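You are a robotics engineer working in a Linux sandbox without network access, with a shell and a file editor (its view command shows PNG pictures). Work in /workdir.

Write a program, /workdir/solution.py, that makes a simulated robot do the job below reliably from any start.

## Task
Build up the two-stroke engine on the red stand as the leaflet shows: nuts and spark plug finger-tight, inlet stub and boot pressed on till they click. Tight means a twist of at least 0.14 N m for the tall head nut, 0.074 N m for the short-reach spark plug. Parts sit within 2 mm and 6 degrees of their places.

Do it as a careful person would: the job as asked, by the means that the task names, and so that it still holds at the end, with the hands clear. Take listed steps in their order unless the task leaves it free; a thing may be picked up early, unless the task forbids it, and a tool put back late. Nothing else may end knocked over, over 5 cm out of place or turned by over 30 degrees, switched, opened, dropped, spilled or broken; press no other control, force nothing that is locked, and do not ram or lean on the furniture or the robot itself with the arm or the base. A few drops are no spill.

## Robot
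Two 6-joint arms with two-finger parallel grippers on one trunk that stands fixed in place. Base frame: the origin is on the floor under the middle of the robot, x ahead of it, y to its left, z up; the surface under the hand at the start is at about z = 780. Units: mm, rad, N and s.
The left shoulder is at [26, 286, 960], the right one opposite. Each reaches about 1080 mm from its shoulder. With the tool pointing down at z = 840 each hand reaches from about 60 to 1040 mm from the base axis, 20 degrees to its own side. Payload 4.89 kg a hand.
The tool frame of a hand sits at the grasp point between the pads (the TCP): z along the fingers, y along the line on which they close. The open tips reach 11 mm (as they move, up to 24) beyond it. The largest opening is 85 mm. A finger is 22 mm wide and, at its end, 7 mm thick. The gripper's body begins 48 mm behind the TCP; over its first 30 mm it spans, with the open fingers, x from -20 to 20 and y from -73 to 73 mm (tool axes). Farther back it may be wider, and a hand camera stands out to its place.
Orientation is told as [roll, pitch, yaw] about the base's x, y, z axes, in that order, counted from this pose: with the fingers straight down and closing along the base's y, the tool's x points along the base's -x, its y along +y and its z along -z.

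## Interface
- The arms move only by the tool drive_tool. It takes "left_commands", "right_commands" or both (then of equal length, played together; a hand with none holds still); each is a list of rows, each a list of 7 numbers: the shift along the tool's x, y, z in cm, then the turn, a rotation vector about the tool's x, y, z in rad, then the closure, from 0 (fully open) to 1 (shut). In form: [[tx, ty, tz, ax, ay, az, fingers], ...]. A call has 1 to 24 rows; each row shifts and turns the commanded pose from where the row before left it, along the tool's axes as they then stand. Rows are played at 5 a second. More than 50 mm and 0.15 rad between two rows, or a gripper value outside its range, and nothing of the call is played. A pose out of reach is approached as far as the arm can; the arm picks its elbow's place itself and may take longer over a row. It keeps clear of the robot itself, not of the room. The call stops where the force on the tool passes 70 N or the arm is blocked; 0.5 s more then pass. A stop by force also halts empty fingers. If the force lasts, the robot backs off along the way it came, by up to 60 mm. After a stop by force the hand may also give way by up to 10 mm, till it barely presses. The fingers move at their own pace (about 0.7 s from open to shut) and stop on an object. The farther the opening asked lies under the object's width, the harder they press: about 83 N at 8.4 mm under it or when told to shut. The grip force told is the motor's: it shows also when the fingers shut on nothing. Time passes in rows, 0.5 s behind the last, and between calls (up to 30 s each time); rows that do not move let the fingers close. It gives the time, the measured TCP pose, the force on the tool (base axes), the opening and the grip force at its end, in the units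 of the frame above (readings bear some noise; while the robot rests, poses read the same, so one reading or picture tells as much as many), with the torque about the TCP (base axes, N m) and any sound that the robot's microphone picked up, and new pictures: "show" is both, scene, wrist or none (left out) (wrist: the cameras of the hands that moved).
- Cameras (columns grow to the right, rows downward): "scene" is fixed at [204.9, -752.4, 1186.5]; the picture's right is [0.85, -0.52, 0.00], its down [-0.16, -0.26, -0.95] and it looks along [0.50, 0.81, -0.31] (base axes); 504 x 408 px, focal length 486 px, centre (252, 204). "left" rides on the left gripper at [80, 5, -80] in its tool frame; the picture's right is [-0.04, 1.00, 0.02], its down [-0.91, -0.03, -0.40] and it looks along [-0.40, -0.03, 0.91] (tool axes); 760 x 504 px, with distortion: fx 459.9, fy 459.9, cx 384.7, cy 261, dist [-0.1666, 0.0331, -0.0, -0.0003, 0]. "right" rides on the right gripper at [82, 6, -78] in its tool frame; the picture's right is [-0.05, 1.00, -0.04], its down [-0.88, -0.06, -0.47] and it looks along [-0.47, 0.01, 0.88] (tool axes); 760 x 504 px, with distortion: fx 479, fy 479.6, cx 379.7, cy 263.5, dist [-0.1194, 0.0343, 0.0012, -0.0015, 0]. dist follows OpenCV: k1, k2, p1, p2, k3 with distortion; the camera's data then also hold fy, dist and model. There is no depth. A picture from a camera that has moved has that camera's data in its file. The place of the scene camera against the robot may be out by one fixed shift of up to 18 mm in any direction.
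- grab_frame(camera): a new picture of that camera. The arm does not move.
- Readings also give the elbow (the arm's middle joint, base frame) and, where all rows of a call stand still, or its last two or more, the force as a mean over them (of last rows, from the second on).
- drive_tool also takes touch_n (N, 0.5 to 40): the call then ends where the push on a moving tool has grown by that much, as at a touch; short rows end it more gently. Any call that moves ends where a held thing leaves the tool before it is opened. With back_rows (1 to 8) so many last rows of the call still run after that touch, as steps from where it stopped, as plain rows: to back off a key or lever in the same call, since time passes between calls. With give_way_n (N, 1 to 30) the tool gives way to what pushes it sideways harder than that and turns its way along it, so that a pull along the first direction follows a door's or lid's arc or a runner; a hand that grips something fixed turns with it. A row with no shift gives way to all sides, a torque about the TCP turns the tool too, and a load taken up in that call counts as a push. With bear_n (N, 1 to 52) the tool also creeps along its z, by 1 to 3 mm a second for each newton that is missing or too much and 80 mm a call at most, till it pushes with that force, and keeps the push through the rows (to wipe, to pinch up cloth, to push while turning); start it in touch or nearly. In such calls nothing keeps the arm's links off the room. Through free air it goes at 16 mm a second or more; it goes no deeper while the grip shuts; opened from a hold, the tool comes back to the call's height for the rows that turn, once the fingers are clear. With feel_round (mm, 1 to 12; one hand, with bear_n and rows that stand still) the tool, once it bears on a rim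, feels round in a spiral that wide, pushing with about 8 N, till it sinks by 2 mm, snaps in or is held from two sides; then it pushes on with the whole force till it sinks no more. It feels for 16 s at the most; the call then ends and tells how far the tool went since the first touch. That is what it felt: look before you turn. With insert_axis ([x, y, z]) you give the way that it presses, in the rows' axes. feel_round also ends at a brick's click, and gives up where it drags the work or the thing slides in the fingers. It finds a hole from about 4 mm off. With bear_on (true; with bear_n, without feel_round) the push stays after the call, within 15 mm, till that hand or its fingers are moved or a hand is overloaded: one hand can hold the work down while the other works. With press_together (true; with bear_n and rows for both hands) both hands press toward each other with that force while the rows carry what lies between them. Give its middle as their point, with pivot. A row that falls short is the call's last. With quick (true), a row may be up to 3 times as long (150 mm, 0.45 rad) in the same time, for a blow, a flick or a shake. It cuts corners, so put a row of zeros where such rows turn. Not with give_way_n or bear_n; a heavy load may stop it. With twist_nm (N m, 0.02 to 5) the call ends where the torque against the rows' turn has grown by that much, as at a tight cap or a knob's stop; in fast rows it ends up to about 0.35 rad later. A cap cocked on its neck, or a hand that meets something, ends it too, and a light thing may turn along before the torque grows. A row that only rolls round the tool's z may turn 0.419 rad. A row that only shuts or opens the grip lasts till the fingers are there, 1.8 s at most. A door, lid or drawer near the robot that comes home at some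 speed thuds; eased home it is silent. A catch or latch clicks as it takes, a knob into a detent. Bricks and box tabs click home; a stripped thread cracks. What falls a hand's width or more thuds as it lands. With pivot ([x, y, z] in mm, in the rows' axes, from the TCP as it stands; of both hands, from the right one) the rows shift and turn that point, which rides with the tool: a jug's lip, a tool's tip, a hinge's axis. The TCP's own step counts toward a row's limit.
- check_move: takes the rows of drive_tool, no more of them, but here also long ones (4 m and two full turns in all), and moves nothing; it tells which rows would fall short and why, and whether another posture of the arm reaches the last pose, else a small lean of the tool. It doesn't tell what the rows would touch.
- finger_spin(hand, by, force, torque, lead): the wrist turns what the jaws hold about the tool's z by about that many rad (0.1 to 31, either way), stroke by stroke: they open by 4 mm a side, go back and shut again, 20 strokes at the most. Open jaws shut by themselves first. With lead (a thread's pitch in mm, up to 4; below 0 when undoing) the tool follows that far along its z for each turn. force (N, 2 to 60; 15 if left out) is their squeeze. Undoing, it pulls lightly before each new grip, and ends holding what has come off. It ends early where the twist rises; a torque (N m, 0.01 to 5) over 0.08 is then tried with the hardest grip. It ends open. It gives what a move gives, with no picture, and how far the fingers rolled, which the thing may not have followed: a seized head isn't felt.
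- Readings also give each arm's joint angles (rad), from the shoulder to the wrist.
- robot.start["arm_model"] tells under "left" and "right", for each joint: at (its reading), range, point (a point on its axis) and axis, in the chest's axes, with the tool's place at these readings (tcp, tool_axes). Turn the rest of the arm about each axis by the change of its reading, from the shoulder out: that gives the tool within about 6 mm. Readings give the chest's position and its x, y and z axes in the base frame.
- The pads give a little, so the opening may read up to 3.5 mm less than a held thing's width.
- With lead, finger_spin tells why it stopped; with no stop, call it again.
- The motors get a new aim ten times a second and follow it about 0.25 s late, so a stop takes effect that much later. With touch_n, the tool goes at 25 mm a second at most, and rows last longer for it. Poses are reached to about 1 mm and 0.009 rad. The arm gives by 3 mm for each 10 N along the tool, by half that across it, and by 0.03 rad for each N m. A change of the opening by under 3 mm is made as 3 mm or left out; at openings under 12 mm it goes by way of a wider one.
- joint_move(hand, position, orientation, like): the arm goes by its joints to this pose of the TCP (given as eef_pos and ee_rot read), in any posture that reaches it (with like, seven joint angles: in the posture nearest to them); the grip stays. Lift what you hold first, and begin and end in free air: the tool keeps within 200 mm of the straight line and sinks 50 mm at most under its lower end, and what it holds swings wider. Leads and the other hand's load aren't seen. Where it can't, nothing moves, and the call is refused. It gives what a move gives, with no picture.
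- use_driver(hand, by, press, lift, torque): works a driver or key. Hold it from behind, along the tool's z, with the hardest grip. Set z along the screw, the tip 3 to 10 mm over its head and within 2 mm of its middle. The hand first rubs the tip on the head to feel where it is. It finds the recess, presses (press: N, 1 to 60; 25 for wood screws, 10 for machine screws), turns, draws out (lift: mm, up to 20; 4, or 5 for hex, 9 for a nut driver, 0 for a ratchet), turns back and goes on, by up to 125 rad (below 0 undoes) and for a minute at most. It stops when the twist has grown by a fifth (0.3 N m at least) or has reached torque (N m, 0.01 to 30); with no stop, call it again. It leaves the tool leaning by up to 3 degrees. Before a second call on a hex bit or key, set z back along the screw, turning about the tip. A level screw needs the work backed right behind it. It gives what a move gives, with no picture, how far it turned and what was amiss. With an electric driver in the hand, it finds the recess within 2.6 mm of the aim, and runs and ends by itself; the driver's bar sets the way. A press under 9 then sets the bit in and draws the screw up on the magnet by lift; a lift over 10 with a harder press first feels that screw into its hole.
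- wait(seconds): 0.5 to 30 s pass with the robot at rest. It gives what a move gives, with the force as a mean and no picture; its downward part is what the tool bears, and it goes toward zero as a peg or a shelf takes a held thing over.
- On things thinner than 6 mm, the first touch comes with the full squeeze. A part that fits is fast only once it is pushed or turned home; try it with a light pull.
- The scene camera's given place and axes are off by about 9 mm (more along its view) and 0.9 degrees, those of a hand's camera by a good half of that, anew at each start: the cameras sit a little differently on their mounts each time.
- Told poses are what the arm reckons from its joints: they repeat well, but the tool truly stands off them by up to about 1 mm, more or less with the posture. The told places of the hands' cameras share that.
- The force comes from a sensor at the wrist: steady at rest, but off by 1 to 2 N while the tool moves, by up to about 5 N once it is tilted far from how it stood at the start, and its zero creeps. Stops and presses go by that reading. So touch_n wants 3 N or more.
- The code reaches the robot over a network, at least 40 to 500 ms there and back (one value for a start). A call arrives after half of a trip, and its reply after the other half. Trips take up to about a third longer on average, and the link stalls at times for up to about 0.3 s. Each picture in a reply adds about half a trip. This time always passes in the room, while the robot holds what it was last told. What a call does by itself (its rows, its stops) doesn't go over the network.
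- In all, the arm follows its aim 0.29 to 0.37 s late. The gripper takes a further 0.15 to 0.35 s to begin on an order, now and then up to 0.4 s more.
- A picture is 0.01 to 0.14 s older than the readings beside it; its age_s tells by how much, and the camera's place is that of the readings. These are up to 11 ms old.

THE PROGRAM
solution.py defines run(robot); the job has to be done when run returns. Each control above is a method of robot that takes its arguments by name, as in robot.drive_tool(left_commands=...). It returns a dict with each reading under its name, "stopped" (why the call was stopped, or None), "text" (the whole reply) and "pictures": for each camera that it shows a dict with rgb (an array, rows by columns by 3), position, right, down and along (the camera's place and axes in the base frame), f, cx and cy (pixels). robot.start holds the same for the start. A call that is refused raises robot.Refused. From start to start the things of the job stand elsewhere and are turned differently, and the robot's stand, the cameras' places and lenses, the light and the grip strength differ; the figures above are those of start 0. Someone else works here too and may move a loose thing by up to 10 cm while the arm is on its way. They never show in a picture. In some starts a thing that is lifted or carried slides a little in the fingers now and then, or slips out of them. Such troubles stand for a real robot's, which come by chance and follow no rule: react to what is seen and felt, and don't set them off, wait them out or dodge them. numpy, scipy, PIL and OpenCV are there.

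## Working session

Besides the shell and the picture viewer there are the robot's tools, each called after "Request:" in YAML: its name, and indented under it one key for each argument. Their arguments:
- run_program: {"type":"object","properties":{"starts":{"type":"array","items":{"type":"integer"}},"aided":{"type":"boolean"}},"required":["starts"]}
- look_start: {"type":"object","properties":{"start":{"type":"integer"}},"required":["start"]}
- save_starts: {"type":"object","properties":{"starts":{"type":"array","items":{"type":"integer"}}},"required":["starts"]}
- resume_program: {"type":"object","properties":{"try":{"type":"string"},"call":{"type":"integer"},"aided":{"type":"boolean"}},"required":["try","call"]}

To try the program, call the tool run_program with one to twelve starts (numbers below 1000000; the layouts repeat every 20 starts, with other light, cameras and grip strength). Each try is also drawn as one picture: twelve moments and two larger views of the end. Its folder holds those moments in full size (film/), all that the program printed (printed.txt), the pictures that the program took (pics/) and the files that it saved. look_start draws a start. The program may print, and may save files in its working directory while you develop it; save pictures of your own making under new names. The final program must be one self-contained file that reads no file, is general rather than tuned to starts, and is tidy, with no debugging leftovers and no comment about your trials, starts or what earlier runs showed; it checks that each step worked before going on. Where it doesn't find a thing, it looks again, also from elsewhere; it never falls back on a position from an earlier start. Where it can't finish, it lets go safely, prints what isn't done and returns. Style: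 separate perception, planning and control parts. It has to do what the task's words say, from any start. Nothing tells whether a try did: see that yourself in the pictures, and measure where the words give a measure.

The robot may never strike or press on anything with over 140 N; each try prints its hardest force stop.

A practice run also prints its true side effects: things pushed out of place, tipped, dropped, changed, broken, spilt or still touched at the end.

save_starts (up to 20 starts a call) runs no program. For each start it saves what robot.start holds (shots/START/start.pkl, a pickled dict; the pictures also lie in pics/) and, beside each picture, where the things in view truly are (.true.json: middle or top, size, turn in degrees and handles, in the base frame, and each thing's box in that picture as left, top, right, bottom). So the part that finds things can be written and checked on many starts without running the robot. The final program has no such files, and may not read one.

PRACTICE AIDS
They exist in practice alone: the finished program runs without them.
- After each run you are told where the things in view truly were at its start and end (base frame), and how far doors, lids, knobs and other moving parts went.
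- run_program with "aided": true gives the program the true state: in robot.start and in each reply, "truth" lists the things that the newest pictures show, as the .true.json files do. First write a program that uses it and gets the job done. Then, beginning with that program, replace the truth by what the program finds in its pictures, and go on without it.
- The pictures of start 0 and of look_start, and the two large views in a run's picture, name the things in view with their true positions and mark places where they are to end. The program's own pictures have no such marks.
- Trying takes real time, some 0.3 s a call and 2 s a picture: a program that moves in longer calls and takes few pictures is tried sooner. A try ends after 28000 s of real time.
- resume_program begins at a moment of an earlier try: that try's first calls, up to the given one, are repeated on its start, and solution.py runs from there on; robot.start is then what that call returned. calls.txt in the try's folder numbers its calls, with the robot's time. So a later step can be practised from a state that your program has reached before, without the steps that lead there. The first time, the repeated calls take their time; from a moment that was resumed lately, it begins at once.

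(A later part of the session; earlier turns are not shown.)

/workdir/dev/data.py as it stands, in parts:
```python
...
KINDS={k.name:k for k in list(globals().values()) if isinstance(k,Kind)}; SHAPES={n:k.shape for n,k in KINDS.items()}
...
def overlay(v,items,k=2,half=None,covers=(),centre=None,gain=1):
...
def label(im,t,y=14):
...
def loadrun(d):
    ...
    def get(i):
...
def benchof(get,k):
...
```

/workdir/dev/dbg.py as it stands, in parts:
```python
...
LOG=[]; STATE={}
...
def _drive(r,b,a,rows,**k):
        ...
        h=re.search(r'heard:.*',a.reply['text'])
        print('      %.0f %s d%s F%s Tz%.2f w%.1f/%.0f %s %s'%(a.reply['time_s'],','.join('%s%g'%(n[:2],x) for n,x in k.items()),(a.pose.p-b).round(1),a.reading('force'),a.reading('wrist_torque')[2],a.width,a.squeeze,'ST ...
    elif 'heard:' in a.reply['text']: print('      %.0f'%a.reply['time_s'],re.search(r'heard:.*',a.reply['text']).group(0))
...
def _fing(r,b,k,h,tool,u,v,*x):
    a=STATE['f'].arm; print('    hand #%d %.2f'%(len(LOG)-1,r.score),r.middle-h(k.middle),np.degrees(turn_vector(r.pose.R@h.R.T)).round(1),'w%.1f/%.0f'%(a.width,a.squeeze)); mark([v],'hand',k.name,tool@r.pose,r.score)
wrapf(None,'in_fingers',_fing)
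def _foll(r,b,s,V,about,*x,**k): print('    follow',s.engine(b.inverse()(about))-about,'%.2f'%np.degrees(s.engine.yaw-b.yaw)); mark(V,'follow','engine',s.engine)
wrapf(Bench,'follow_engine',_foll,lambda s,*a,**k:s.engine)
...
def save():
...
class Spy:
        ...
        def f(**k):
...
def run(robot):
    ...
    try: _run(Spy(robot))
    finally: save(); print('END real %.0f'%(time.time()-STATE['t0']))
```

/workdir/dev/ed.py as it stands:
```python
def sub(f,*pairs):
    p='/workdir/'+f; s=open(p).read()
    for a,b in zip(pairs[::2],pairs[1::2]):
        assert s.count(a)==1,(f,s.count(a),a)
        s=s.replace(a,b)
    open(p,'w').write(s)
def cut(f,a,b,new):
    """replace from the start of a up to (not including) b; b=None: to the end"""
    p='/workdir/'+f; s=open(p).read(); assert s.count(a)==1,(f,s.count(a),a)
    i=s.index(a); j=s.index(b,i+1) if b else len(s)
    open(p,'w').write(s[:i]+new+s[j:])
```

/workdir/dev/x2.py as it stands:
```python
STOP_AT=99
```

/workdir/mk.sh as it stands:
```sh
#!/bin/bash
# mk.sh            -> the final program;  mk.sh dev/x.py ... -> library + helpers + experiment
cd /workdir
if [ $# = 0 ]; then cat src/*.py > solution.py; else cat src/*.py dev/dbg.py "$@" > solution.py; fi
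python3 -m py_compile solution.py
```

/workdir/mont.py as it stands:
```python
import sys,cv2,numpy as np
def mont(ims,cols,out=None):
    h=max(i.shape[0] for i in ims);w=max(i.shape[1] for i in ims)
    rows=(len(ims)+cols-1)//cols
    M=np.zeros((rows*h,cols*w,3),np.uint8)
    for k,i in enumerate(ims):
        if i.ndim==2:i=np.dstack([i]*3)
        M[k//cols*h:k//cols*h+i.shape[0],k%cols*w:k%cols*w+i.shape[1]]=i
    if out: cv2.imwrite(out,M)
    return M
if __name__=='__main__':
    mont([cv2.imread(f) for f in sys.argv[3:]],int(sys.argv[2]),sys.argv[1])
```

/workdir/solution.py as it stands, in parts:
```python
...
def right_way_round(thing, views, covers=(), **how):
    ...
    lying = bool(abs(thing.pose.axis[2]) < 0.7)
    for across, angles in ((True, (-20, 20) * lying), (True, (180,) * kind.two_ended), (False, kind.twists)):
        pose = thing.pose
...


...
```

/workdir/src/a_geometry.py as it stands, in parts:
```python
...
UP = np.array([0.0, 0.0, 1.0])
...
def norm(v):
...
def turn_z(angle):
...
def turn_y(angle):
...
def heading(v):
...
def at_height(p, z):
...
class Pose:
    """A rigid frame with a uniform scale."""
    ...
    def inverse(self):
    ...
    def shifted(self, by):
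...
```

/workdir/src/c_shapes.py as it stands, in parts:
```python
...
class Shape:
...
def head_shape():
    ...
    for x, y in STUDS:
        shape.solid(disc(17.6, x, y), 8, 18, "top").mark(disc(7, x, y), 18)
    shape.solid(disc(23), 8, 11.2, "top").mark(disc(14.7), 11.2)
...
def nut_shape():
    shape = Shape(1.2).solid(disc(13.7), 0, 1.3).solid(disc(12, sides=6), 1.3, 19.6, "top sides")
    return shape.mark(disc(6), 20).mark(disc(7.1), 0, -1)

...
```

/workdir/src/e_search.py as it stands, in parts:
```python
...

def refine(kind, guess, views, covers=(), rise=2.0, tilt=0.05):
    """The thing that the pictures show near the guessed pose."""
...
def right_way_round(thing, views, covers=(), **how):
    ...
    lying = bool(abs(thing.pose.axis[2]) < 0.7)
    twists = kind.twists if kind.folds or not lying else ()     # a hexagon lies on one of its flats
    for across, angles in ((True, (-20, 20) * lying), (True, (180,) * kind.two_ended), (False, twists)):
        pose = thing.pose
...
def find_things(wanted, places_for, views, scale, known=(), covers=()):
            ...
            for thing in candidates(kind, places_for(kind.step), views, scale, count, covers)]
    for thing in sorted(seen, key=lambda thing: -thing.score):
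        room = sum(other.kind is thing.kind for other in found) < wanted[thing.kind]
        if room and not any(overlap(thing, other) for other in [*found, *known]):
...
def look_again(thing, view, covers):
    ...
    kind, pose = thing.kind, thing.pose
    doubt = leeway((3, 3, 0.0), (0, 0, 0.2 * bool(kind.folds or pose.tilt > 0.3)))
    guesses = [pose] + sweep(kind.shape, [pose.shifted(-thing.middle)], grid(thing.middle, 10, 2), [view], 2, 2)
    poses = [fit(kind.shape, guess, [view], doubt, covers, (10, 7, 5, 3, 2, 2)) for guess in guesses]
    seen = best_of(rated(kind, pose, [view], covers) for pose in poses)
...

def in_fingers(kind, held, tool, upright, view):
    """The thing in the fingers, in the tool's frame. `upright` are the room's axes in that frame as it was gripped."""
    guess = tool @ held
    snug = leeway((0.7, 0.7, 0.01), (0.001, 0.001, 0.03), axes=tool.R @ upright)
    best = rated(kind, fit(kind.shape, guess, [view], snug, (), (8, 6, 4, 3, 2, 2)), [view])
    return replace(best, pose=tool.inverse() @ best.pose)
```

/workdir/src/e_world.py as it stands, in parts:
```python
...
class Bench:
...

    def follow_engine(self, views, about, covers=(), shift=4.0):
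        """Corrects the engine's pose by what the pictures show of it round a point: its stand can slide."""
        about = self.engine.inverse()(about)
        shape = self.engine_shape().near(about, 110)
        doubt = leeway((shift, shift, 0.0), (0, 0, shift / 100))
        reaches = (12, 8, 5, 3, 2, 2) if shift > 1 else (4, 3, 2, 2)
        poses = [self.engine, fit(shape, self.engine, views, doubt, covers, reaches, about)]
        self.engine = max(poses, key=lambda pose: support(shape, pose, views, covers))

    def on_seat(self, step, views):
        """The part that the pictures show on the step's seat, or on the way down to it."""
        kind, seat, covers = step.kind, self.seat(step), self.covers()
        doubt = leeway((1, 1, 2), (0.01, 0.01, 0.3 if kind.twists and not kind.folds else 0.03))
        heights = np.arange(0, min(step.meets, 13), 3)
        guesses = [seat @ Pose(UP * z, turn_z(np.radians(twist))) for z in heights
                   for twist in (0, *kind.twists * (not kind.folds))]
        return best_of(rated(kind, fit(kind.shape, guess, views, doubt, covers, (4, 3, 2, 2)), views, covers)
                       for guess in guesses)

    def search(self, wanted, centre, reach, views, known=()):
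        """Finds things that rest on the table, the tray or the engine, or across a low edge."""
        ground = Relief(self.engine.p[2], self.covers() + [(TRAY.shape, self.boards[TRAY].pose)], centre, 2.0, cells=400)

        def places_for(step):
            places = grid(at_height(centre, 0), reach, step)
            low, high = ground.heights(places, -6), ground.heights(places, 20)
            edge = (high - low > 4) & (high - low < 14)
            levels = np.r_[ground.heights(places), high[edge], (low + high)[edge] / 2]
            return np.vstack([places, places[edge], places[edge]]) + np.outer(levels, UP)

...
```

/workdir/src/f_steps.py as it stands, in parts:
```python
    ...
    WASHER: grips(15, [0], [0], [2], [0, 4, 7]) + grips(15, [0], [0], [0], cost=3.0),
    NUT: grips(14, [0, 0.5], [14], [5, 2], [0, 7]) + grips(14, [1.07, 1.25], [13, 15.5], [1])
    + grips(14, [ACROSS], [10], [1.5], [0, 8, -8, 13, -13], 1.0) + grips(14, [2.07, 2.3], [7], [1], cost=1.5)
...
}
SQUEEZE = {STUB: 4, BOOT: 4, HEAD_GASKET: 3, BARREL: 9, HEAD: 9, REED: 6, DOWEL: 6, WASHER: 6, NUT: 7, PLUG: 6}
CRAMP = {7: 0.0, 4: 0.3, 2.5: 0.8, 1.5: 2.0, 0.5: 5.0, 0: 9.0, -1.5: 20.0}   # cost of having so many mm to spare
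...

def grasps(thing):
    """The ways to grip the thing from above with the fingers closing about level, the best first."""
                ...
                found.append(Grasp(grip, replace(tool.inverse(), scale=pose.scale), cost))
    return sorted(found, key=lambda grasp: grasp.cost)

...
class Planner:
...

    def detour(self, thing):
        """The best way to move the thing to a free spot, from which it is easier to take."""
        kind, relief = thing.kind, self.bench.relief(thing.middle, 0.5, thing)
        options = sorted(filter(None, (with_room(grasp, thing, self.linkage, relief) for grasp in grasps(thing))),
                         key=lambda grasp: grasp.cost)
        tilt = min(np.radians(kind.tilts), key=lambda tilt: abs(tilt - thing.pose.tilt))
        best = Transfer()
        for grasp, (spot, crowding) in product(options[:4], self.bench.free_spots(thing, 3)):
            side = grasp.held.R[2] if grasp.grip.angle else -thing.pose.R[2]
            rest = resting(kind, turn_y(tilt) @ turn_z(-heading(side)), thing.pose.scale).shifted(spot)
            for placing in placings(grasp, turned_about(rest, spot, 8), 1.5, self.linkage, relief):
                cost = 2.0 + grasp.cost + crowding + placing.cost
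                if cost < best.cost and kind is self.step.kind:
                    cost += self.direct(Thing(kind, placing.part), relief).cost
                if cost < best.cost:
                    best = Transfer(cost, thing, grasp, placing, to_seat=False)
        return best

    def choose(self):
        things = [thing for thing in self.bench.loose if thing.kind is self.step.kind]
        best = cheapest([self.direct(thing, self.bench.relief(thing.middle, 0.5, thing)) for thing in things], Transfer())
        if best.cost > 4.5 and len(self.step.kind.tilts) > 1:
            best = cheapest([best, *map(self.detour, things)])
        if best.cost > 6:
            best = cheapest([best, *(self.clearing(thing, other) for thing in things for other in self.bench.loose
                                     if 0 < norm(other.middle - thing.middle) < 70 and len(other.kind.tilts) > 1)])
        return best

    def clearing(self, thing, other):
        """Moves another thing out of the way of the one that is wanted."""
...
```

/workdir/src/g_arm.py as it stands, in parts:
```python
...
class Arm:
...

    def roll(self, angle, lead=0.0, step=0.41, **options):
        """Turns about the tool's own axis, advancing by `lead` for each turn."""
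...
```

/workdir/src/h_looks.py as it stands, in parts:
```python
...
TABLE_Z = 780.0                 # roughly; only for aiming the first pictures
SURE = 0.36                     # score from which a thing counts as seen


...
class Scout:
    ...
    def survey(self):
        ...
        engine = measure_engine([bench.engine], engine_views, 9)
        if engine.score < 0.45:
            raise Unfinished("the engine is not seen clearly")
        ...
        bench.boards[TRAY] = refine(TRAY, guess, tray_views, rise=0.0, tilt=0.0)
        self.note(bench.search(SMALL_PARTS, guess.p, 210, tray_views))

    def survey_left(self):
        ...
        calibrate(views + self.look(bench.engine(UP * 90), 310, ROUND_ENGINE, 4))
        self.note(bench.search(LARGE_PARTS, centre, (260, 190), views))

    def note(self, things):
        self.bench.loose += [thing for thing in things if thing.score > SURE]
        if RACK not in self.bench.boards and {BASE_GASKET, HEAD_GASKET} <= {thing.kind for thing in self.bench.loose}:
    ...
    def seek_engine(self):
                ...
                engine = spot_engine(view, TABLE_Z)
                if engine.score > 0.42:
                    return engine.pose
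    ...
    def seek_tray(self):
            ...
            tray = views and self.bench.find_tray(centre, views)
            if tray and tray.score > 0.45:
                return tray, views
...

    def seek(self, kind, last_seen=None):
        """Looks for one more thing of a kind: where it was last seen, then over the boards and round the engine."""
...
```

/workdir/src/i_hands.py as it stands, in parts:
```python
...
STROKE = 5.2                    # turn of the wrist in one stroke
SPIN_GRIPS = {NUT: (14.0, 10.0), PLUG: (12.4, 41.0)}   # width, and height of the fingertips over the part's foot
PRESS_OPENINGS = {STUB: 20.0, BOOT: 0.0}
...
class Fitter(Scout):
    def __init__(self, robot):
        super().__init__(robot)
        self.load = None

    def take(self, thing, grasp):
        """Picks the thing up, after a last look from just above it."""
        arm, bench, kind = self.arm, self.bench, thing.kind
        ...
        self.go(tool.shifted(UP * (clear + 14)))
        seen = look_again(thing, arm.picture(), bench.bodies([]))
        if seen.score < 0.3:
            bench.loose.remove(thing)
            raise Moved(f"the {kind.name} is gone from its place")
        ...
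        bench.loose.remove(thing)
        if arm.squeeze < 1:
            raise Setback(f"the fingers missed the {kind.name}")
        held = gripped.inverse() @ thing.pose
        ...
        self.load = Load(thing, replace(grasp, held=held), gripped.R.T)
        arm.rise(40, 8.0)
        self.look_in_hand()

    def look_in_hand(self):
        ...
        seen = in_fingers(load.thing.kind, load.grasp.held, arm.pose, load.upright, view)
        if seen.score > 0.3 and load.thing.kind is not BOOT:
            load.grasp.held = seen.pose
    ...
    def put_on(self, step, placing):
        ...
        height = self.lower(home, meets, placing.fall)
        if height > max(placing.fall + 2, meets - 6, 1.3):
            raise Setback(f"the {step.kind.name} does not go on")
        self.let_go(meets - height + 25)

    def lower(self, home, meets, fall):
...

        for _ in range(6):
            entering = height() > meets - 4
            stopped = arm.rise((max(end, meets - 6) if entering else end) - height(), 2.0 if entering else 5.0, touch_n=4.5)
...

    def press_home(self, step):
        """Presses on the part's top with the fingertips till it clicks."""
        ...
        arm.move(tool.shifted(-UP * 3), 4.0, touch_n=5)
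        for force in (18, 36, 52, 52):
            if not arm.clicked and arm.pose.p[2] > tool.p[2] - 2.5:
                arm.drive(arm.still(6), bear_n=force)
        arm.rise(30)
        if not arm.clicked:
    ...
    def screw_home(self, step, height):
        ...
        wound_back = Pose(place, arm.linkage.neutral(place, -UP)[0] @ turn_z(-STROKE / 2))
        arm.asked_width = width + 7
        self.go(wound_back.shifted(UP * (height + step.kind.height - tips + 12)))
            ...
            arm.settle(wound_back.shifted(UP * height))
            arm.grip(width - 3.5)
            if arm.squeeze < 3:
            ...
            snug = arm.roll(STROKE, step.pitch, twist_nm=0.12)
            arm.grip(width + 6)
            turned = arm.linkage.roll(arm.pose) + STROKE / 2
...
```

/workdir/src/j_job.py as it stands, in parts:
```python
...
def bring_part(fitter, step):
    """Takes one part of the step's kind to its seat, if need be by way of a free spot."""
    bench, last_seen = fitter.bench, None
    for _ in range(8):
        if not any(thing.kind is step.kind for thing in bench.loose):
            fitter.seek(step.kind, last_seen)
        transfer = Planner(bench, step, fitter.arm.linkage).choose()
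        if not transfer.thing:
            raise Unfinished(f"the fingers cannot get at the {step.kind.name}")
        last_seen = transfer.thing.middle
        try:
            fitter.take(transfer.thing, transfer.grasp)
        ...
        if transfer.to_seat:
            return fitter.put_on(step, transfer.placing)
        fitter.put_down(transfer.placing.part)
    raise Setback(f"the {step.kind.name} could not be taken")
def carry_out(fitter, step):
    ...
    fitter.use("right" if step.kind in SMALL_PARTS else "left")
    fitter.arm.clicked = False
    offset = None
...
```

View /workdir/v/a.png

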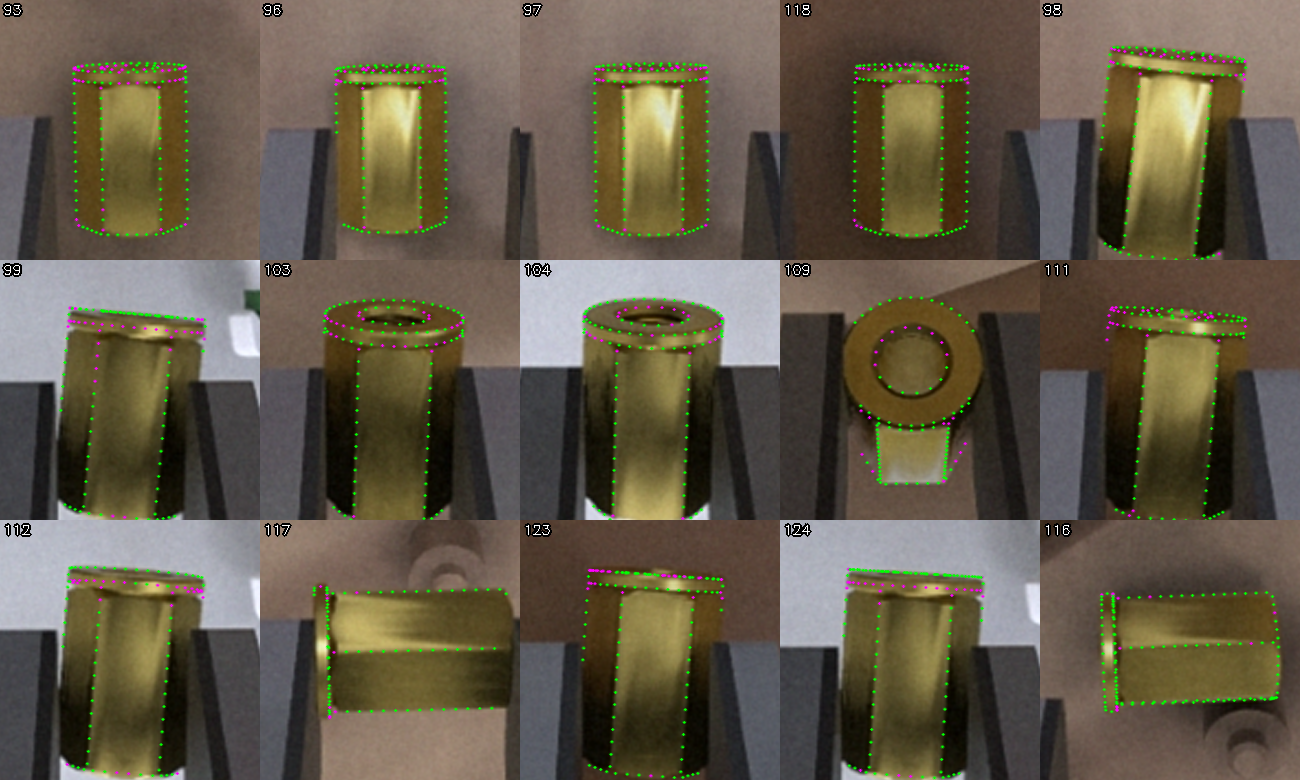

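```bash
cd /workdir/dev && python3 - <<'E'
from ed import *
sub('src/c_shapes.py','mark(disc(7.1), 0, -1)','mark(disc(7.6), 0, -1)')
cut('src/e_search.py','def in_fingers',None,'''def in_fingers(kind, held, tool, upright, view):
    """The thing in the fingers, in the tool's frame. `upright` are the room's axes in that frame as it was gripped."""
    guess = tool @ held
    snug = leeway((0.7, 0.7, 0.01), (0.001, 0.001, 0.03), axes=tool.R @ upright)
    loose = leeway((3, 1, 3), (0.06, 0.15, 0.06), axes=tool.R)
    stayed = rated(kind, fit(kind.shape, guess, [view], snug, (), (8, 6, 4, 3, 2, 2)), [view])
    guesses = [pose.shifted(tool.axis * slide) for pose in rolled(kind, guess) for slide in (0, -6, 6, 12)]
    slid = best_of(rated(kind, fit(kind.shape, pose, [view], loose, (), (12, 9, 6, 4, 3, 2, 2)), [view]) for pose in guesses)
    best = slid if slid.score > 1.25 * stayed.score else stayed
    return replace(best, pose=tool.inverse() @ best.pose)


''')
sub('src/e_search.py','def refine(kind','''def rolled(kind, pose):
    """The pose, and for a hexagon also the one that has corners where the first has flats."""
    return [pose @ Pose(np.zeros(3), turn_z(np.radians(twist))) for twist in (0, *kind.twists * (not kind.folds))]


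def refine(kind''','key=lambda thing: -thing.score):\n        room','key=lambda thing: -thing.sureness):\n        room')
cut('src/e_world.py','    def follow_engine','    def search','''    def follow_engine(self, views, about, covers=(), shift=4.0):
        """Corrects the engine's pose by what the pictures show of it round a point. Returns how well it then fits."""
        about = self.engine.inverse()(about)
        shape = self.engine_shape().near(about, 110)
        doubt = leeway((shift, shift, 0.0), (0, 0, shift / 100))
        guesses, reaches = [self.engine], (4, 3, 2, 2)
        if shift > 1:
            middle = at_height(self.engine(about), self.engine.p[2] + 100)
            turned = [Pose(np.zeros(3), turn_z(yaw)) @ self.engine.shifted(-middle) for yaw in (-0.06, 0, 0.06)]
            guesses, reaches = guesses + sweep(shape, turned, grid(middle, 21, 3), views, 3, 2), (9, 6, 4, 3, 2, 2)
        poses = [fit(shape, guess, views, doubt, covers, reaches, about) for guess in guesses]
        scores = [support(shape, pose, views, covers) for pose in poses]
        if max(scores) > 0.25:
            self.engine = poses[np.argmax(scores)]
        return max(scores)

    def on_seat(self, step, views):
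        """The part that the pictures show on the step's seat, or on the way down to it."""
        kind, seat, covers = step.kind, self.seat(step), self.covers()
        doubt = leeway((1, 1, 3), (0.02, 0.02, 0.03 if kind.folds else 0.3))
        best = Thing(kind, seat)
        for z in np.arange(0, step.meets, 3):
            if z < 8 or best.sureness < 1:
                guesses = rolled(kind, seat @ Pose(UP * z))
                poses = [fit(kind.shape, guess, views, doubt, covers, (4, 3, 2, 2)) for guess in guesses]
                best = best_of([best] + [rated(kind, pose, views, covers) for pose in poses])
        return best

''')
sub('src/f_steps.py','grips(14, [1.07, 1.25], [13, 15.5], [1])','grips(14, [1.25, 1.07], [10, 13, 15.5], [1.5])')
E
cat > t10.py <<'E'
from data import *
import cProfile,pstats
for r in sys.argv[1:]:
  G=loadrun(r)
  for i,e in enumerate(G.L['log']):
    tags=[f[0] for f in e['fits']]
    if 'seat' in tags and 'seat' in [f[0] for f in G.L['log'][i-1]['fits']] and i<102:
        b=benchof(G,e['step']); st=STEPS[e['step']]; V=[G(i-1),G(i)]; t=time.time(); e0=b.engine
        sc=b.follow_engine(V,b.seat(st)(UP*st.kind.height),[(st.kind.shape,b.seat(st))]); t1=time.time()
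        s=b.on_seat(st,V); o=b.seat(st).inverse()@s.pose; t2=time.time()
        b.fitted[st]=b.engine.inverse()@s.pose; nx=b.on_seat(STEPS[e['step']+1],V)
        print(i,st.kind.name,'follow %.2f'%sc,b.engine.p-e0.p,'seat %.2f'%s.sureness,o.p,'t%.1f'%np.degrees(o.tilt),'next(empty) %.2f z%.0f'%(nx.sureness,nx.pose.p[2]-b.seat(STEPS[e['step']+1]).p[2]),'%.1fs %.1fs %.1fs'%(t1-t,t2-t1,time.time()-t2))
E
python3 t10.py 020_start2 > /tmp/a.txt & python3 t10.py 020_start3 | head -5; wait; cat /tmp/a.txt; python3 - <<'E'
from data import *
import cProfile,pstats
G=loadrun('020_start2'); b=benchof(G,12)
lk=Linkage(G.L['states'][12]['model']['right'],[0,0,960])
th=[t for t in b.loose if t.kind is NUT]
P=Planner(b,STEPS[12],lk)
cProfile.run('t=P.detour(th[1])','/tmp/p'); print(t.cost)
pstats.Stats('/tmp/p').sort_stats('cumtime').print_stats(12)
E
```

```text
24 reed block follow 0.77 [0.23 0.54 0.  ] seat 1.54 [0.63 0.58 0.47] t0.4 next(empty) 0.23 z7 0.3s 0.1s 0.1s
29 inlet stub follow 0.70 [ 0.2  -0.34  0.  ] seat 1.55 [-0.76 -1.32  1.08] t0.9 next(empty) 0.37 z34 0.4s 0.1s 0.6s
34 dowel follow 0.68 [-0.09 -3.32  0.  ] seat 1.55 [0.26 0.02 0.83] t0.1 next(empty) 0.33 z71 0.4s 0.1s 0.5s
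39 dowel follow 0.65 [-4.46  6.42  0.  ] seat 1.48 [ 0.07 -0.2   1.03] t0.1 next(empty) 0.47 z2 0.5s 0.0s 1.0s
52 dowel follow 0.70 [-3.04  9.14  0.  ] seat 1.48 [-0.03 -0.33  0.69] t0.1 next(empty) 0.50 z2 0.5s 0.0s 1.0s
22 reed block follow 0.76 [0.14 0.61 0.  ] seat 0.50 [-0.13  0.88 -2.08] t0.0 next(empty) 0.17 z10 0.3s 0.2s 0.1s
31 reed block follow 0.73 [0.08 0.47 0.  ] seat 1.48 [-0.01  0.43  0.19] t0.6 next(empty) 0.16 z6 0.3s 0.1s 0.1s
35 inlet stub follow 0.77 [ 0.08 -0.13  0.  ] seat 0.20 [-0.12 -0.16  7.16] t0.1 next(empty) 0.21 z45 0.4s 0.1s 0.5s
44 inlet stub follow 0.76 [ 0.04 -0.29  0.  ] seat 1.37 [ 0.23 -0.68  0.38] t0.8 next(empty) 0.24 z45 0.4s 0.1s 0.5s
49 dowel follow 0.73 [-0.02 -0.2   0.  ] seat 1.51 [0.34 0.01 0.36] t0.1 next(empty) 0.23 z6 0.5s 0.0s 0.6s
62 barrel follow 0.63 [-0.17  0.66  0.  ] seat 1.17 [ 0.23 -0.24  0.77] t0.3 next(empty) 0.14 z2 0.5s 0.1s 0.4s
67 head gasket follow 0.55 [-0.24 -0.    0.  ] seat 1.59 [ 0.4  -0.15  0.55] t0.2 next(empty) 0.00 z28 0.8s 0.1s 1.2s
72 head follow 0.44 [ 0.35 -0.27  0.  ] seat 1.30 [ 0.13 -0.13  0.31] t0.2 next(empty) 0.97 z-1 0.8s 0.3s 0.1s
77 washer follow 0.46 [-0.33 -0.24  0.  ] seat 1.00 [-0.07  0.19 -0.87] t0.0 next(empty) 0.82 z-0 1.0s 0.1s 0.1s
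82 washer follow 0.50 [0.14 0.32 0.  ] seat 1.06 [ 0.07  0.54 -0.84] t0.0 next(empty) 0.62 z-1 1.2s 0.1s 0.1s
87 washer follow 0.47 [-0.04 -0.27  0.  ] seat 1.06 [-0.01  0.47 -0.73] t0.1 next(empty) 0.67 z-1 1.1s 0.1s 0.1s
92 washer follow 0.47 [ 0.01 -0.09  0.  ] seat 1.12 [-0.05  0.45 -0.65] t0.0 next(empty) 0.15 z6 1.1s 0.1s 0.3s
101 nut follow 0.48 [0.4  0.66 0.  ] seat 0.26 [ 0.3  -0.11  6.43] t0.1 next(empty) 0.14 z9 1.2s 0.3s 0.3s
4.630357822571487
Mon Jan  4 19:12:58 2027    /tmp/p

         6100831 function calls (6094586 primitive calls) in 8.872 seconds

   Ordered by: cumulative time
   List reduced from 193 to 12 due to restriction <12>

   ncalls  tottime  percall  cumtime  percall filename:lineno(function)
        1    0.000    0.000    8.889    8.889 {built-in method builtins.exec}
        1    0.000    0.000    8.889    8.889 <string>:1(<module>)
        1    0.003    0.003    8.889    8.889 /workdir/src/f_steps.py:200(detour)
      118    0.022    0.000    7.614    0.065 /workdir/src/f_steps.py:185(direct)
     7727    0.049    0.000    4.321    0.001 /workdir/src/f_steps.py:152(placings)
      892    0.001    0.000    4.143    0.005 /workdir/src/f_steps.py:117(cheapest)
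4490/2427    0.008    0.000    4.142    0.002 {built-in method builtins.min}
      152    0.001    0.000    4.141    0.027 /workdir/src/f_steps.py:182(placing)
    15910    1.732    0.000    2.748    0.000 /workdir/src/f_room.py:23(heights)
      119    0.718    0.006    2.572    0.022 /workdir/src/f_steps.py:121(grasps)
    20847    0.228    0.000    2.515    0.000 /workdir/src/f_plan.py:16(neutral)
    12153    0.106    0.000    2.265    0.000 /workdir/src/f_room.py:34(rise)
```

```bash
cd /workdir/dev && python3 - <<'E'
from data import *
G=loadrun('020_start2'); b=benchof(G,8)
ims=[]
for i,k in ((71,8),(72,8),(71,9),(72,10),(75,8),(76,8),(77,8),(81,9),(87,10),(80,8)):
    v=G(i); c=b.seat(STEPS[k])(UP*2)
    ims.append(label(overlay(v,[(HEAD.shape,b.engine@b.fitted[STEPS[7]])] if i==72 else [],4,130,centre=c),i))
mont(ims,5,'../v/a.png')
E
```

```text
(no output)
```

View /workdir/v/a.png

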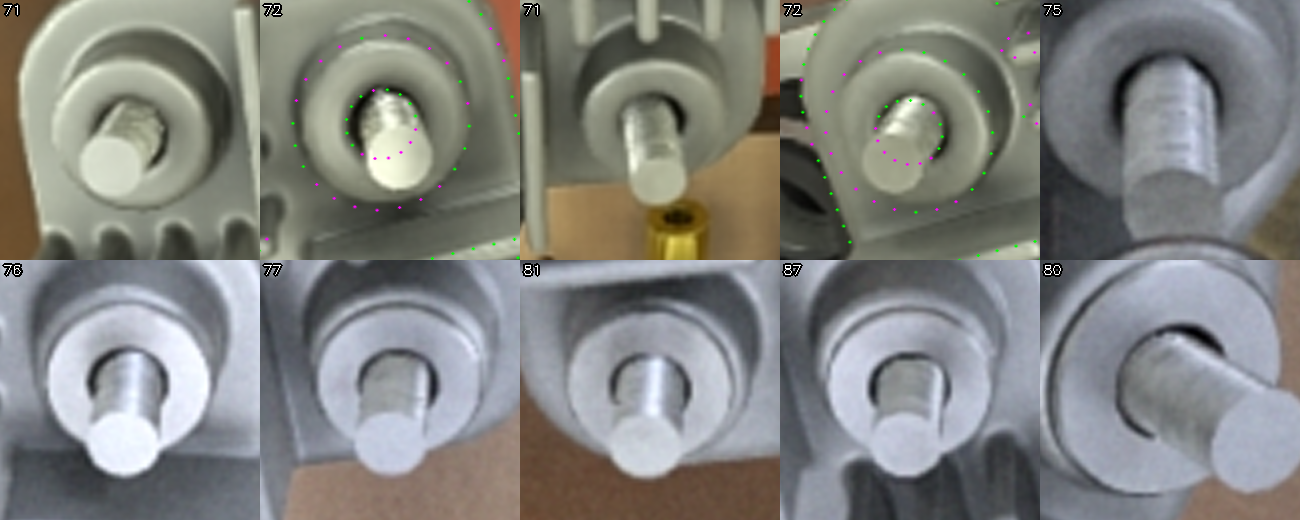

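```bash
cd /workdir/dev && python3 - <<'E'
from ed import *
sub('src/c_shapes.py','disc(17.6, x, y), 8, 18','disc(16.6, x, y), 8, 17.6')
cut('src/f_steps.py','    def detour','    def clearing','''    def detour(self, thing):
        """The best way to move the thing to a free spot, from which it is easier to take."""
        kind, relief = thing.kind, self.bench.relief(thing.middle, 0.5, thing)
        options = by_cost(filter(None, (with_room(grasp, thing, self.linkage, relief) for grasp in grasps(thing))))
        tilt = min(np.radians(kind.tilts), key=lambda tilt: abs(tilt - thing.pose.tilt))
        moves = []
        for grasp, (spot, crowding) in product(options[:3], self.bench.free_spots(thing, 3)):
            side = grasp.held.R[2] if grasp.grip.angle else -thing.pose.R[2]
            rest = resting(kind, turn_y(tilt) @ turn_z(-heading(side)), thing.pose.scale).shifted(spot)
            ways = [cheapest(placings(grasp, [pose], 1.5, self.linkage, relief)) for pose in turned_about(rest, spot, 8)]
            moves += [Transfer(2.0 + grasp.cost + crowding + way.cost, thing, grasp, way, False) for way in ways if way]
        moves = by_cost(moves)[:16]
        if kind is self.step.kind:
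            for move in moves:
                move.cost += self.direct(Thing(kind, move.placing.part), relief).cost
        return cheapest([Transfer(), *moves])

    def choose(self):
        things = [thing for thing in self.bench.loose if thing.kind is self.step.kind]
        best = cheapest([self.direct(thing, self.bench.relief(thing.middle, 0.5, thing)) for thing in things], Transfer())
        for thing in things:
            if best.cost > 5 and len(thing.kind.tilts) > 1:
                best = cheapest([best, self.detour(thing)])
        for thing, other in product(things, self.bench.loose):
            if best.cost > 7 and 0 < norm(other.middle - thing.middle) < 70 and len(other.kind.tilts) > 1:
                best = cheapest([best, self.clearing(thing, other)])
        return best

''')
sub('src/f_steps.py','def grasps(thing)','''def by_cost(options):
    return sorted(options, key=lambda option: option.cost)


def grasps(thing)''','return sorted(found, key=lambda grasp: grasp.cost)','return by_cost(found)',
'SQUEEZE = {STUB: 4, BOOT: 4, HEAD_GASKET: 3, BARREL: 9, HEAD: 9, REED: 6, DOWEL: 6, WASHER: 6, NUT: 7, PLUG: 6}',
'SQUEEZE = {STUB: 6, BOOT: 5, HEAD_GASKET: 3, BARREL: 12, HEAD: 12, REED: 7, DOWEL: 8, WASHER: 7, NUT: 8, PLUG: 8}')
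sub('src/g_arm.py','    def roll(self','''    def press(self, force, **options):
        """Bears straight down with this force."""
        self.drive(self.still(5), bear_n=force, insert_axis=(-UP @ self.pose.R).tolist(), **options)

    def roll(self''')
sub('src/h_looks.py','''SURE = 0.36                     # score from which a thing counts as seen
''','','if engine.score < 0.45:','if engine.sureness < 1:','if engine.score > 0.42:','if engine.sureness > 0.95:','if tray and tray.score > 0.45:','if tray and tray.sureness > 1:',
'self.note(bench.search(SMALL_PARTS, guess.p, 210, tray_views))','self.note(thing for thing in bench.search(SMALL_PARTS, guess.p, 210, tray_views) if thing.sureness > 1)',
'self.note(bench.search(LARGE_PARTS, centre, (260, 190), views))','self.note(thing for thing in bench.search(LARGE_PARTS, centre, (260, 190), views) if thing.sureness > 1)',
'self.bench.loose += [thing for thing in things if thing.score > SURE]','self.bench.loose += things')
cut('src/h_looks.py','    def seek(self',None,'''    def seek(self, kind, hints):
        """Looks for one more thing of a kind: at the hinted places, then over the boards and round the engine."""
        bench = self.bench
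        tray, engine = bench.boards[TRAY].pose.p, bench.engine.p
        home = tray if kind in SMALL_PARTS else engine + [-30, 260, 0]
        best = Thing(kind, bench.engine)
        for centre in [*hints, home, engine] + [home + [x, y, 0] for x in (-130, 130) for y in (-130, 130)]:
            best = best_of([best, *bench.search({kind: 1}, centre, 220, self.look_over(centre))])
            if best.sureness > 1.1:
                break
        if best.sureness < 0.8:
            raise Unfinished(f"the {kind.name} is not found")
        self.note([best])

    def inspect(self, step):
        """Looks at the step's seat. Returns the part's pose relative to the seat, or None if it isn't there."""
        bench = self.bench
        target = bench.seat(step)(UP * step.kind.height)
        views = self.look(target, 200, CLOSE_PAIR, 2)
        bench.follow_engine(views, target, [(step.kind.shape, bench.seat(step))])
        seen = bench.on_seat(step, views)
        return bench.seat(step).inverse() @ seen.pose if seen.sureness > 0.72 else None


''')
sub('src/i_hands.py','NUT: (14.0, 10.0)','NUT: (13.0, 9.0)','''        self.load = None

    def take''','''        self.load = None
        self.hints = []         # where a part that has got away may be

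    def take''',
'''        seen = look_again(thing, arm.picture(), bench.bodies([]))
        if seen.score < 0.3:''','''        seen = look_again(thing, arm.picture(), bench.bodies([]))
        self.hints = [thing.middle]
        if seen.sureness < 0.7:''',
'''        if arm.squeeze < 1:
''','''        if arm.squeeze < 1 or abs(arm.width - grasp.width) > (7 if kind in (STUB, BOOT) else 3):
''',
'''        arm.rise(40, 8.0)
        self.look_in_hand()''','''        arm.rise(clear + 15, 8.0)
        self.look_in_hand()''',
'if seen.score > 0.3 and load','if seen.sureness > 0.7 and load',
'''        if height > max(placing.fall + 2, meets - 6, 1.3):
            raise Setback(f"the {step.kind.name} does not go on")
''','''        if step.kind is WASHER:
            self.look_in_hand()
            height = (arm.pose @ load.grasp.held).p[2] - bench.seat(step).p[2]
        if height > max(meets - 2.3, 1.6):
            raise Setback(f"the {step.kind.name} does not go on")
''',
'''                arm.drive(arm.still(6), bear_n=force)
''','''                arm.press(force)
        if not arm.clicked:
            arm.move(tool.shifted(-UP * 19), 2.0)
''','(18, 36, 52, 52)','(20, 38, 52)',
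'arm.asked_width = width + 7','arm.asked_width = width + 8','arm.grip(width - 3.5)','arm.grip(width - 5)','arm.grip(width + 6)','arm.grip(width + 7)',
'''            self.load = None
            arm.grip(arm.width + 7)''','''            self.load, self.hints = None, [arm.pose.p]
            arm.grip(arm.width + 7)''')
cut('src/i_hands.py','''        for _ in range(6):
            entering''','    def press_home','''        for _ in range(12):
            entering = height() > meets - 4
            stopped = arm.rise((max(end, meets - 6) if entering else end) - height(), 2.0 if entering else 5.0, touch_n=4.5)
            before = height()
            if before < fall + 1.3 or (stopped and end > 0 and before < min(fall + 4, meets - 3)):
                break
            if stopped:
                arm.press(8)
                if height() > before - 1:
                    if before < min(3.5, meets - 3):
                        arm.press(22)
                    else:
                        arm.press(8, feel_round=3.5)
                    if height() > before - 1:
                        break
        return height()

''')
sub('src/j_job.py','bench, last_seen = fitter.bench, None','bench = fitter.bench','fitter.seek(step.kind, last_seen)','fitter.seek(step.kind, fitter.hints)','''        last_seen = transfer.thing.middle
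''','','''        transfer = Planner(bench, step, fitter.arm.linkage).choose()
''','''        planner = Planner(bench, step, fitter.arm.linkage)
        transfer = planner.choose()
''','''            return fitter.put_on(step, transfer.placing)
''','''            placing = planner.placing(fitter.load.grasp)
            return fitter.put_on(step, placing or transfer.placing)
''','fitter.arm.clicked = False','fitter.arm.clicked, fitter.hints = False, []')
sub('dev/dbg.py',"','.join('%s%g'%(n[:2],x) for n,x in k.items())","','.join('%s%g'%(n[:2],x) for n,x in k.items() if n!='insert_axis')","else (r or '')[:110]","else (r or '').split('): ')[-1][:70]",
"print('    follow',","print('    follow %.2f'%r,",
"""    a=STATE['f'].arm; print('    hand #%d %.2f'%(len(LOG)-1,r.score),""","""    a=STATE['f'].arm; print('    hand #%d %.2f'%(len(LOG)-1,r.score),""",
"finally: save(); print('END real %.0f'%(time.time()-STATE['t0']))","finally: save(); print(' '*1500+'\\nEND real %.0f step %s'%(time.time()-STATE['t0'],STATE.get('step')))")
E
cd .. && ./mk.sh dev/x2.py && cd dev && python3 - <<'E'
from data import *
G=loadrun('020_start2'); b=benchof(G,12)
lk=Linkage(G.L['states'][12]['model']['right'],[0,0,960])
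V=[G(i) for i in range(6,11)]; b.loose=[t for t in b.loose if t.kind is not NUT]
f=b.search({NUT:4},b.boards[TRAY].pose.p,210,V); print([(t.score,np.degrees(t.pose.tilt)) for t in f]); b.loose+=f
for k in range(12,18):
    t0=time.time(); t=Planner(b,STEPS[k],lk).choose(); print(k,t.cost,t.to_seat,t.grasp.grip,t.grasp.cost,time.time()-t0); b.loose.remove(t.thing); b.fitted[STEPS[k]]=Pose(np.array(STEPS[k].seat,float))
b=benchof(G,8); t=Planner(b,STEPS[8],lk).choose(); print(t.placing.fall)
E
```

```text
[(0.43285859392708353, np.float64(92.99967088878768)), (0.43238802357118283, np.float64(92.99942934583198)), (0.35445796390953027, np.float64(92.99975246892966)), (0.36907920962402796, np.float64(92.99978614820883))]
12 0.507146876693421 True Grip(width=14, angle=1.07, height=10, past=1.5, aside=0, cost=0.5, sides=24, wall=0.0, endwise=False) 0.5071443646723338 1.449540615081787
13 1.2604542443679962 True Grip(width=14, angle=1.25, height=10, past=1.5, aside=0, cost=0.0, sides=24, wall=0.0, endwise=False) 0.41156273781002595 1.2745773792266846
14 5.260073669032975 False Grip(width=20, angle=-1.5707963267948966, height=10, past=1, aside=0, cost=1.8, sides=24, wall=-0.0, endwise=True) 2.4321052902864753 4.839227914810181
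15 5.47013360183892 False Grip(width=20, angle=1.5707963267948966, height=10, past=-2.5, aside=0, cost=2.0, sides=24, wall=0.0, endwise=True) 2.7507491052489876 2.9053943157196045
16 0.8131202970775485 True Grip(width=12.4, angle=-1.07, height=42, past=1.5, aside=0, cost=0.8, sides=24, wall=-0.0, endwise=False) 0.8008506687732148 0.49240589141845703
17 0.18855127632935637 True Grip(width=19, angle=1.07, height=33, past=4, aside=0, cost=0.0, sides=24, wall=0.0, endwise=False) 0.188253581878131 0.2484605312347412
8.077166002774334
```

```bash
cd /workdir/dev; python3 - <<'E'
from ed import *
sub('src/e_search.py','(False, twists)):','(False, kind.twists)):','''    twists = kind.twists if kind.folds or not lying else ()     # a hexagon lies on one of its flats
''','')
sub('src/c_shapes.py','(0, 93)','(0, 91.5)')
cut('src/e_search.py','''    doubt = leeway((3, 3, 0.0), (0, 0, 0.2 *''','''    poses = [fit(kind.shape, guess, [view], doubt, covers, (10''','''    variants = rolled(kind, pose)
    rocking = 0.03 * (len(variants) > 1)
    doubt = leeway((3, 3, 0.0), (rocking, rocking, 0.2 * bool(kind.folds or rocking or pose.tilt > 0.3)))
    centred = [variant.shifted(-thing.middle) for variant in variants]
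    guesses = variants + sweep(kind.shape, centred, grid(thing.middle, 12, 1), [view], 1, 4)
''')
E
python3 - <<'E'
from data import *
G=loadrun('020_start2'); b=benchof(G,12)
V=[G(i) for i in range(6,11)]; b.loose=[t for t in b.loose if t.kind is not NUT]
f=b.search({NUT:4},b.boards[TRAY].pose.p,210,V); print([(round(t.score,2),np.degrees(t.pose.tilt).round()) for t in f])
for i,js in ((93,()),(94,()),(96,()),(97,(98,99)),(102,(103,104)),(108,(109,)),(116,(117,))):
    v=G(i); p=v.fits[0][2]; t=min(f,key=lambda t:norm(t.middle-p.p)); s=look_again(t,v,b.bodies([])); print(i,'%.2f'%s.score,s.middle-t.middle,np.degrees(s.pose.tilt).round(1),[(np.array(t['centre'])-s.middle).round(1) for t in v.e['truth'] if 'nut' in t['name'] and norm(t['centre']-s.middle)<12])
for i,e in enumerate(G.L['log']):
    if e['fits'] and e['fits'][0][0]=='again' and e['step']<12:
        v=G(i); b=benchof(G,e['step']); _,k,p,sc=v.fits[0]; t0=time.time(); s=look_again(Thing(KINDS[k],p.shifted([3,-2,0])),v,b.bodies([])); print(k,'%.2f %.2f'%(sc,s.score),norm(s.pose.p-p.p).round(2),end=' | ')
E
cd .. && ./mk.sh dev/x2.py
```

```text
[(0.59, np.float64(92.0)), (0.57, np.float64(91.0)), (0.56, np.float64(91.0)), (0.55, np.float64(91.0))]
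93 0.59 [ 2.52 -2.58 -0.02] 92.2 [array([ 0.3, -0.2,  0.1])]
94 0.65 [ 2.71 -2.69 -0.01] 91.9 [array([ 0.1, -0.1,  0.1])]
96 0.59 [-3.41 -1.29  0.04] 90.4 [array([-0. ,  0.6,  0.1])]
97 0.60 [-3.7  -1.21  0.05] 90.1 [array([0.3, 0.5, 0.1])]
102 0.61 [ 2.58 -2.89 -0.01] 91.8 [array([0.2, 0.1, 0.1])]
108 0.71 [ 3.57 -1.77 -0.02] 92.2 [array([0.3, 0.2, 0.1])]
116 0.62 [ 3.19 -1.06 -0.01] 91.7 [array([0.8, 0.3, 0.1])]
reed block 0.71 0.71 0.01 | reed block 0.69 0.69 0.01 | inlet stub 0.61 0.61 0.01 | inlet stub 0.60 0.61 0.02 | dowel 0.72 0.72 0.03 | dowel 0.78 0.78 0.03 | base gasket 0.82 0.83 0.0 | barrel 0.61 0.61 0.0 | head gasket 0.82 0.81 0.37 | head 0.44 0.49 0.72 | washer 0.70 0.70 0.0 | washer 0.70 0.70 0.0 | washer 0.70 0.70 0.01 | washer 0.75 0.75 0.01 | 
```

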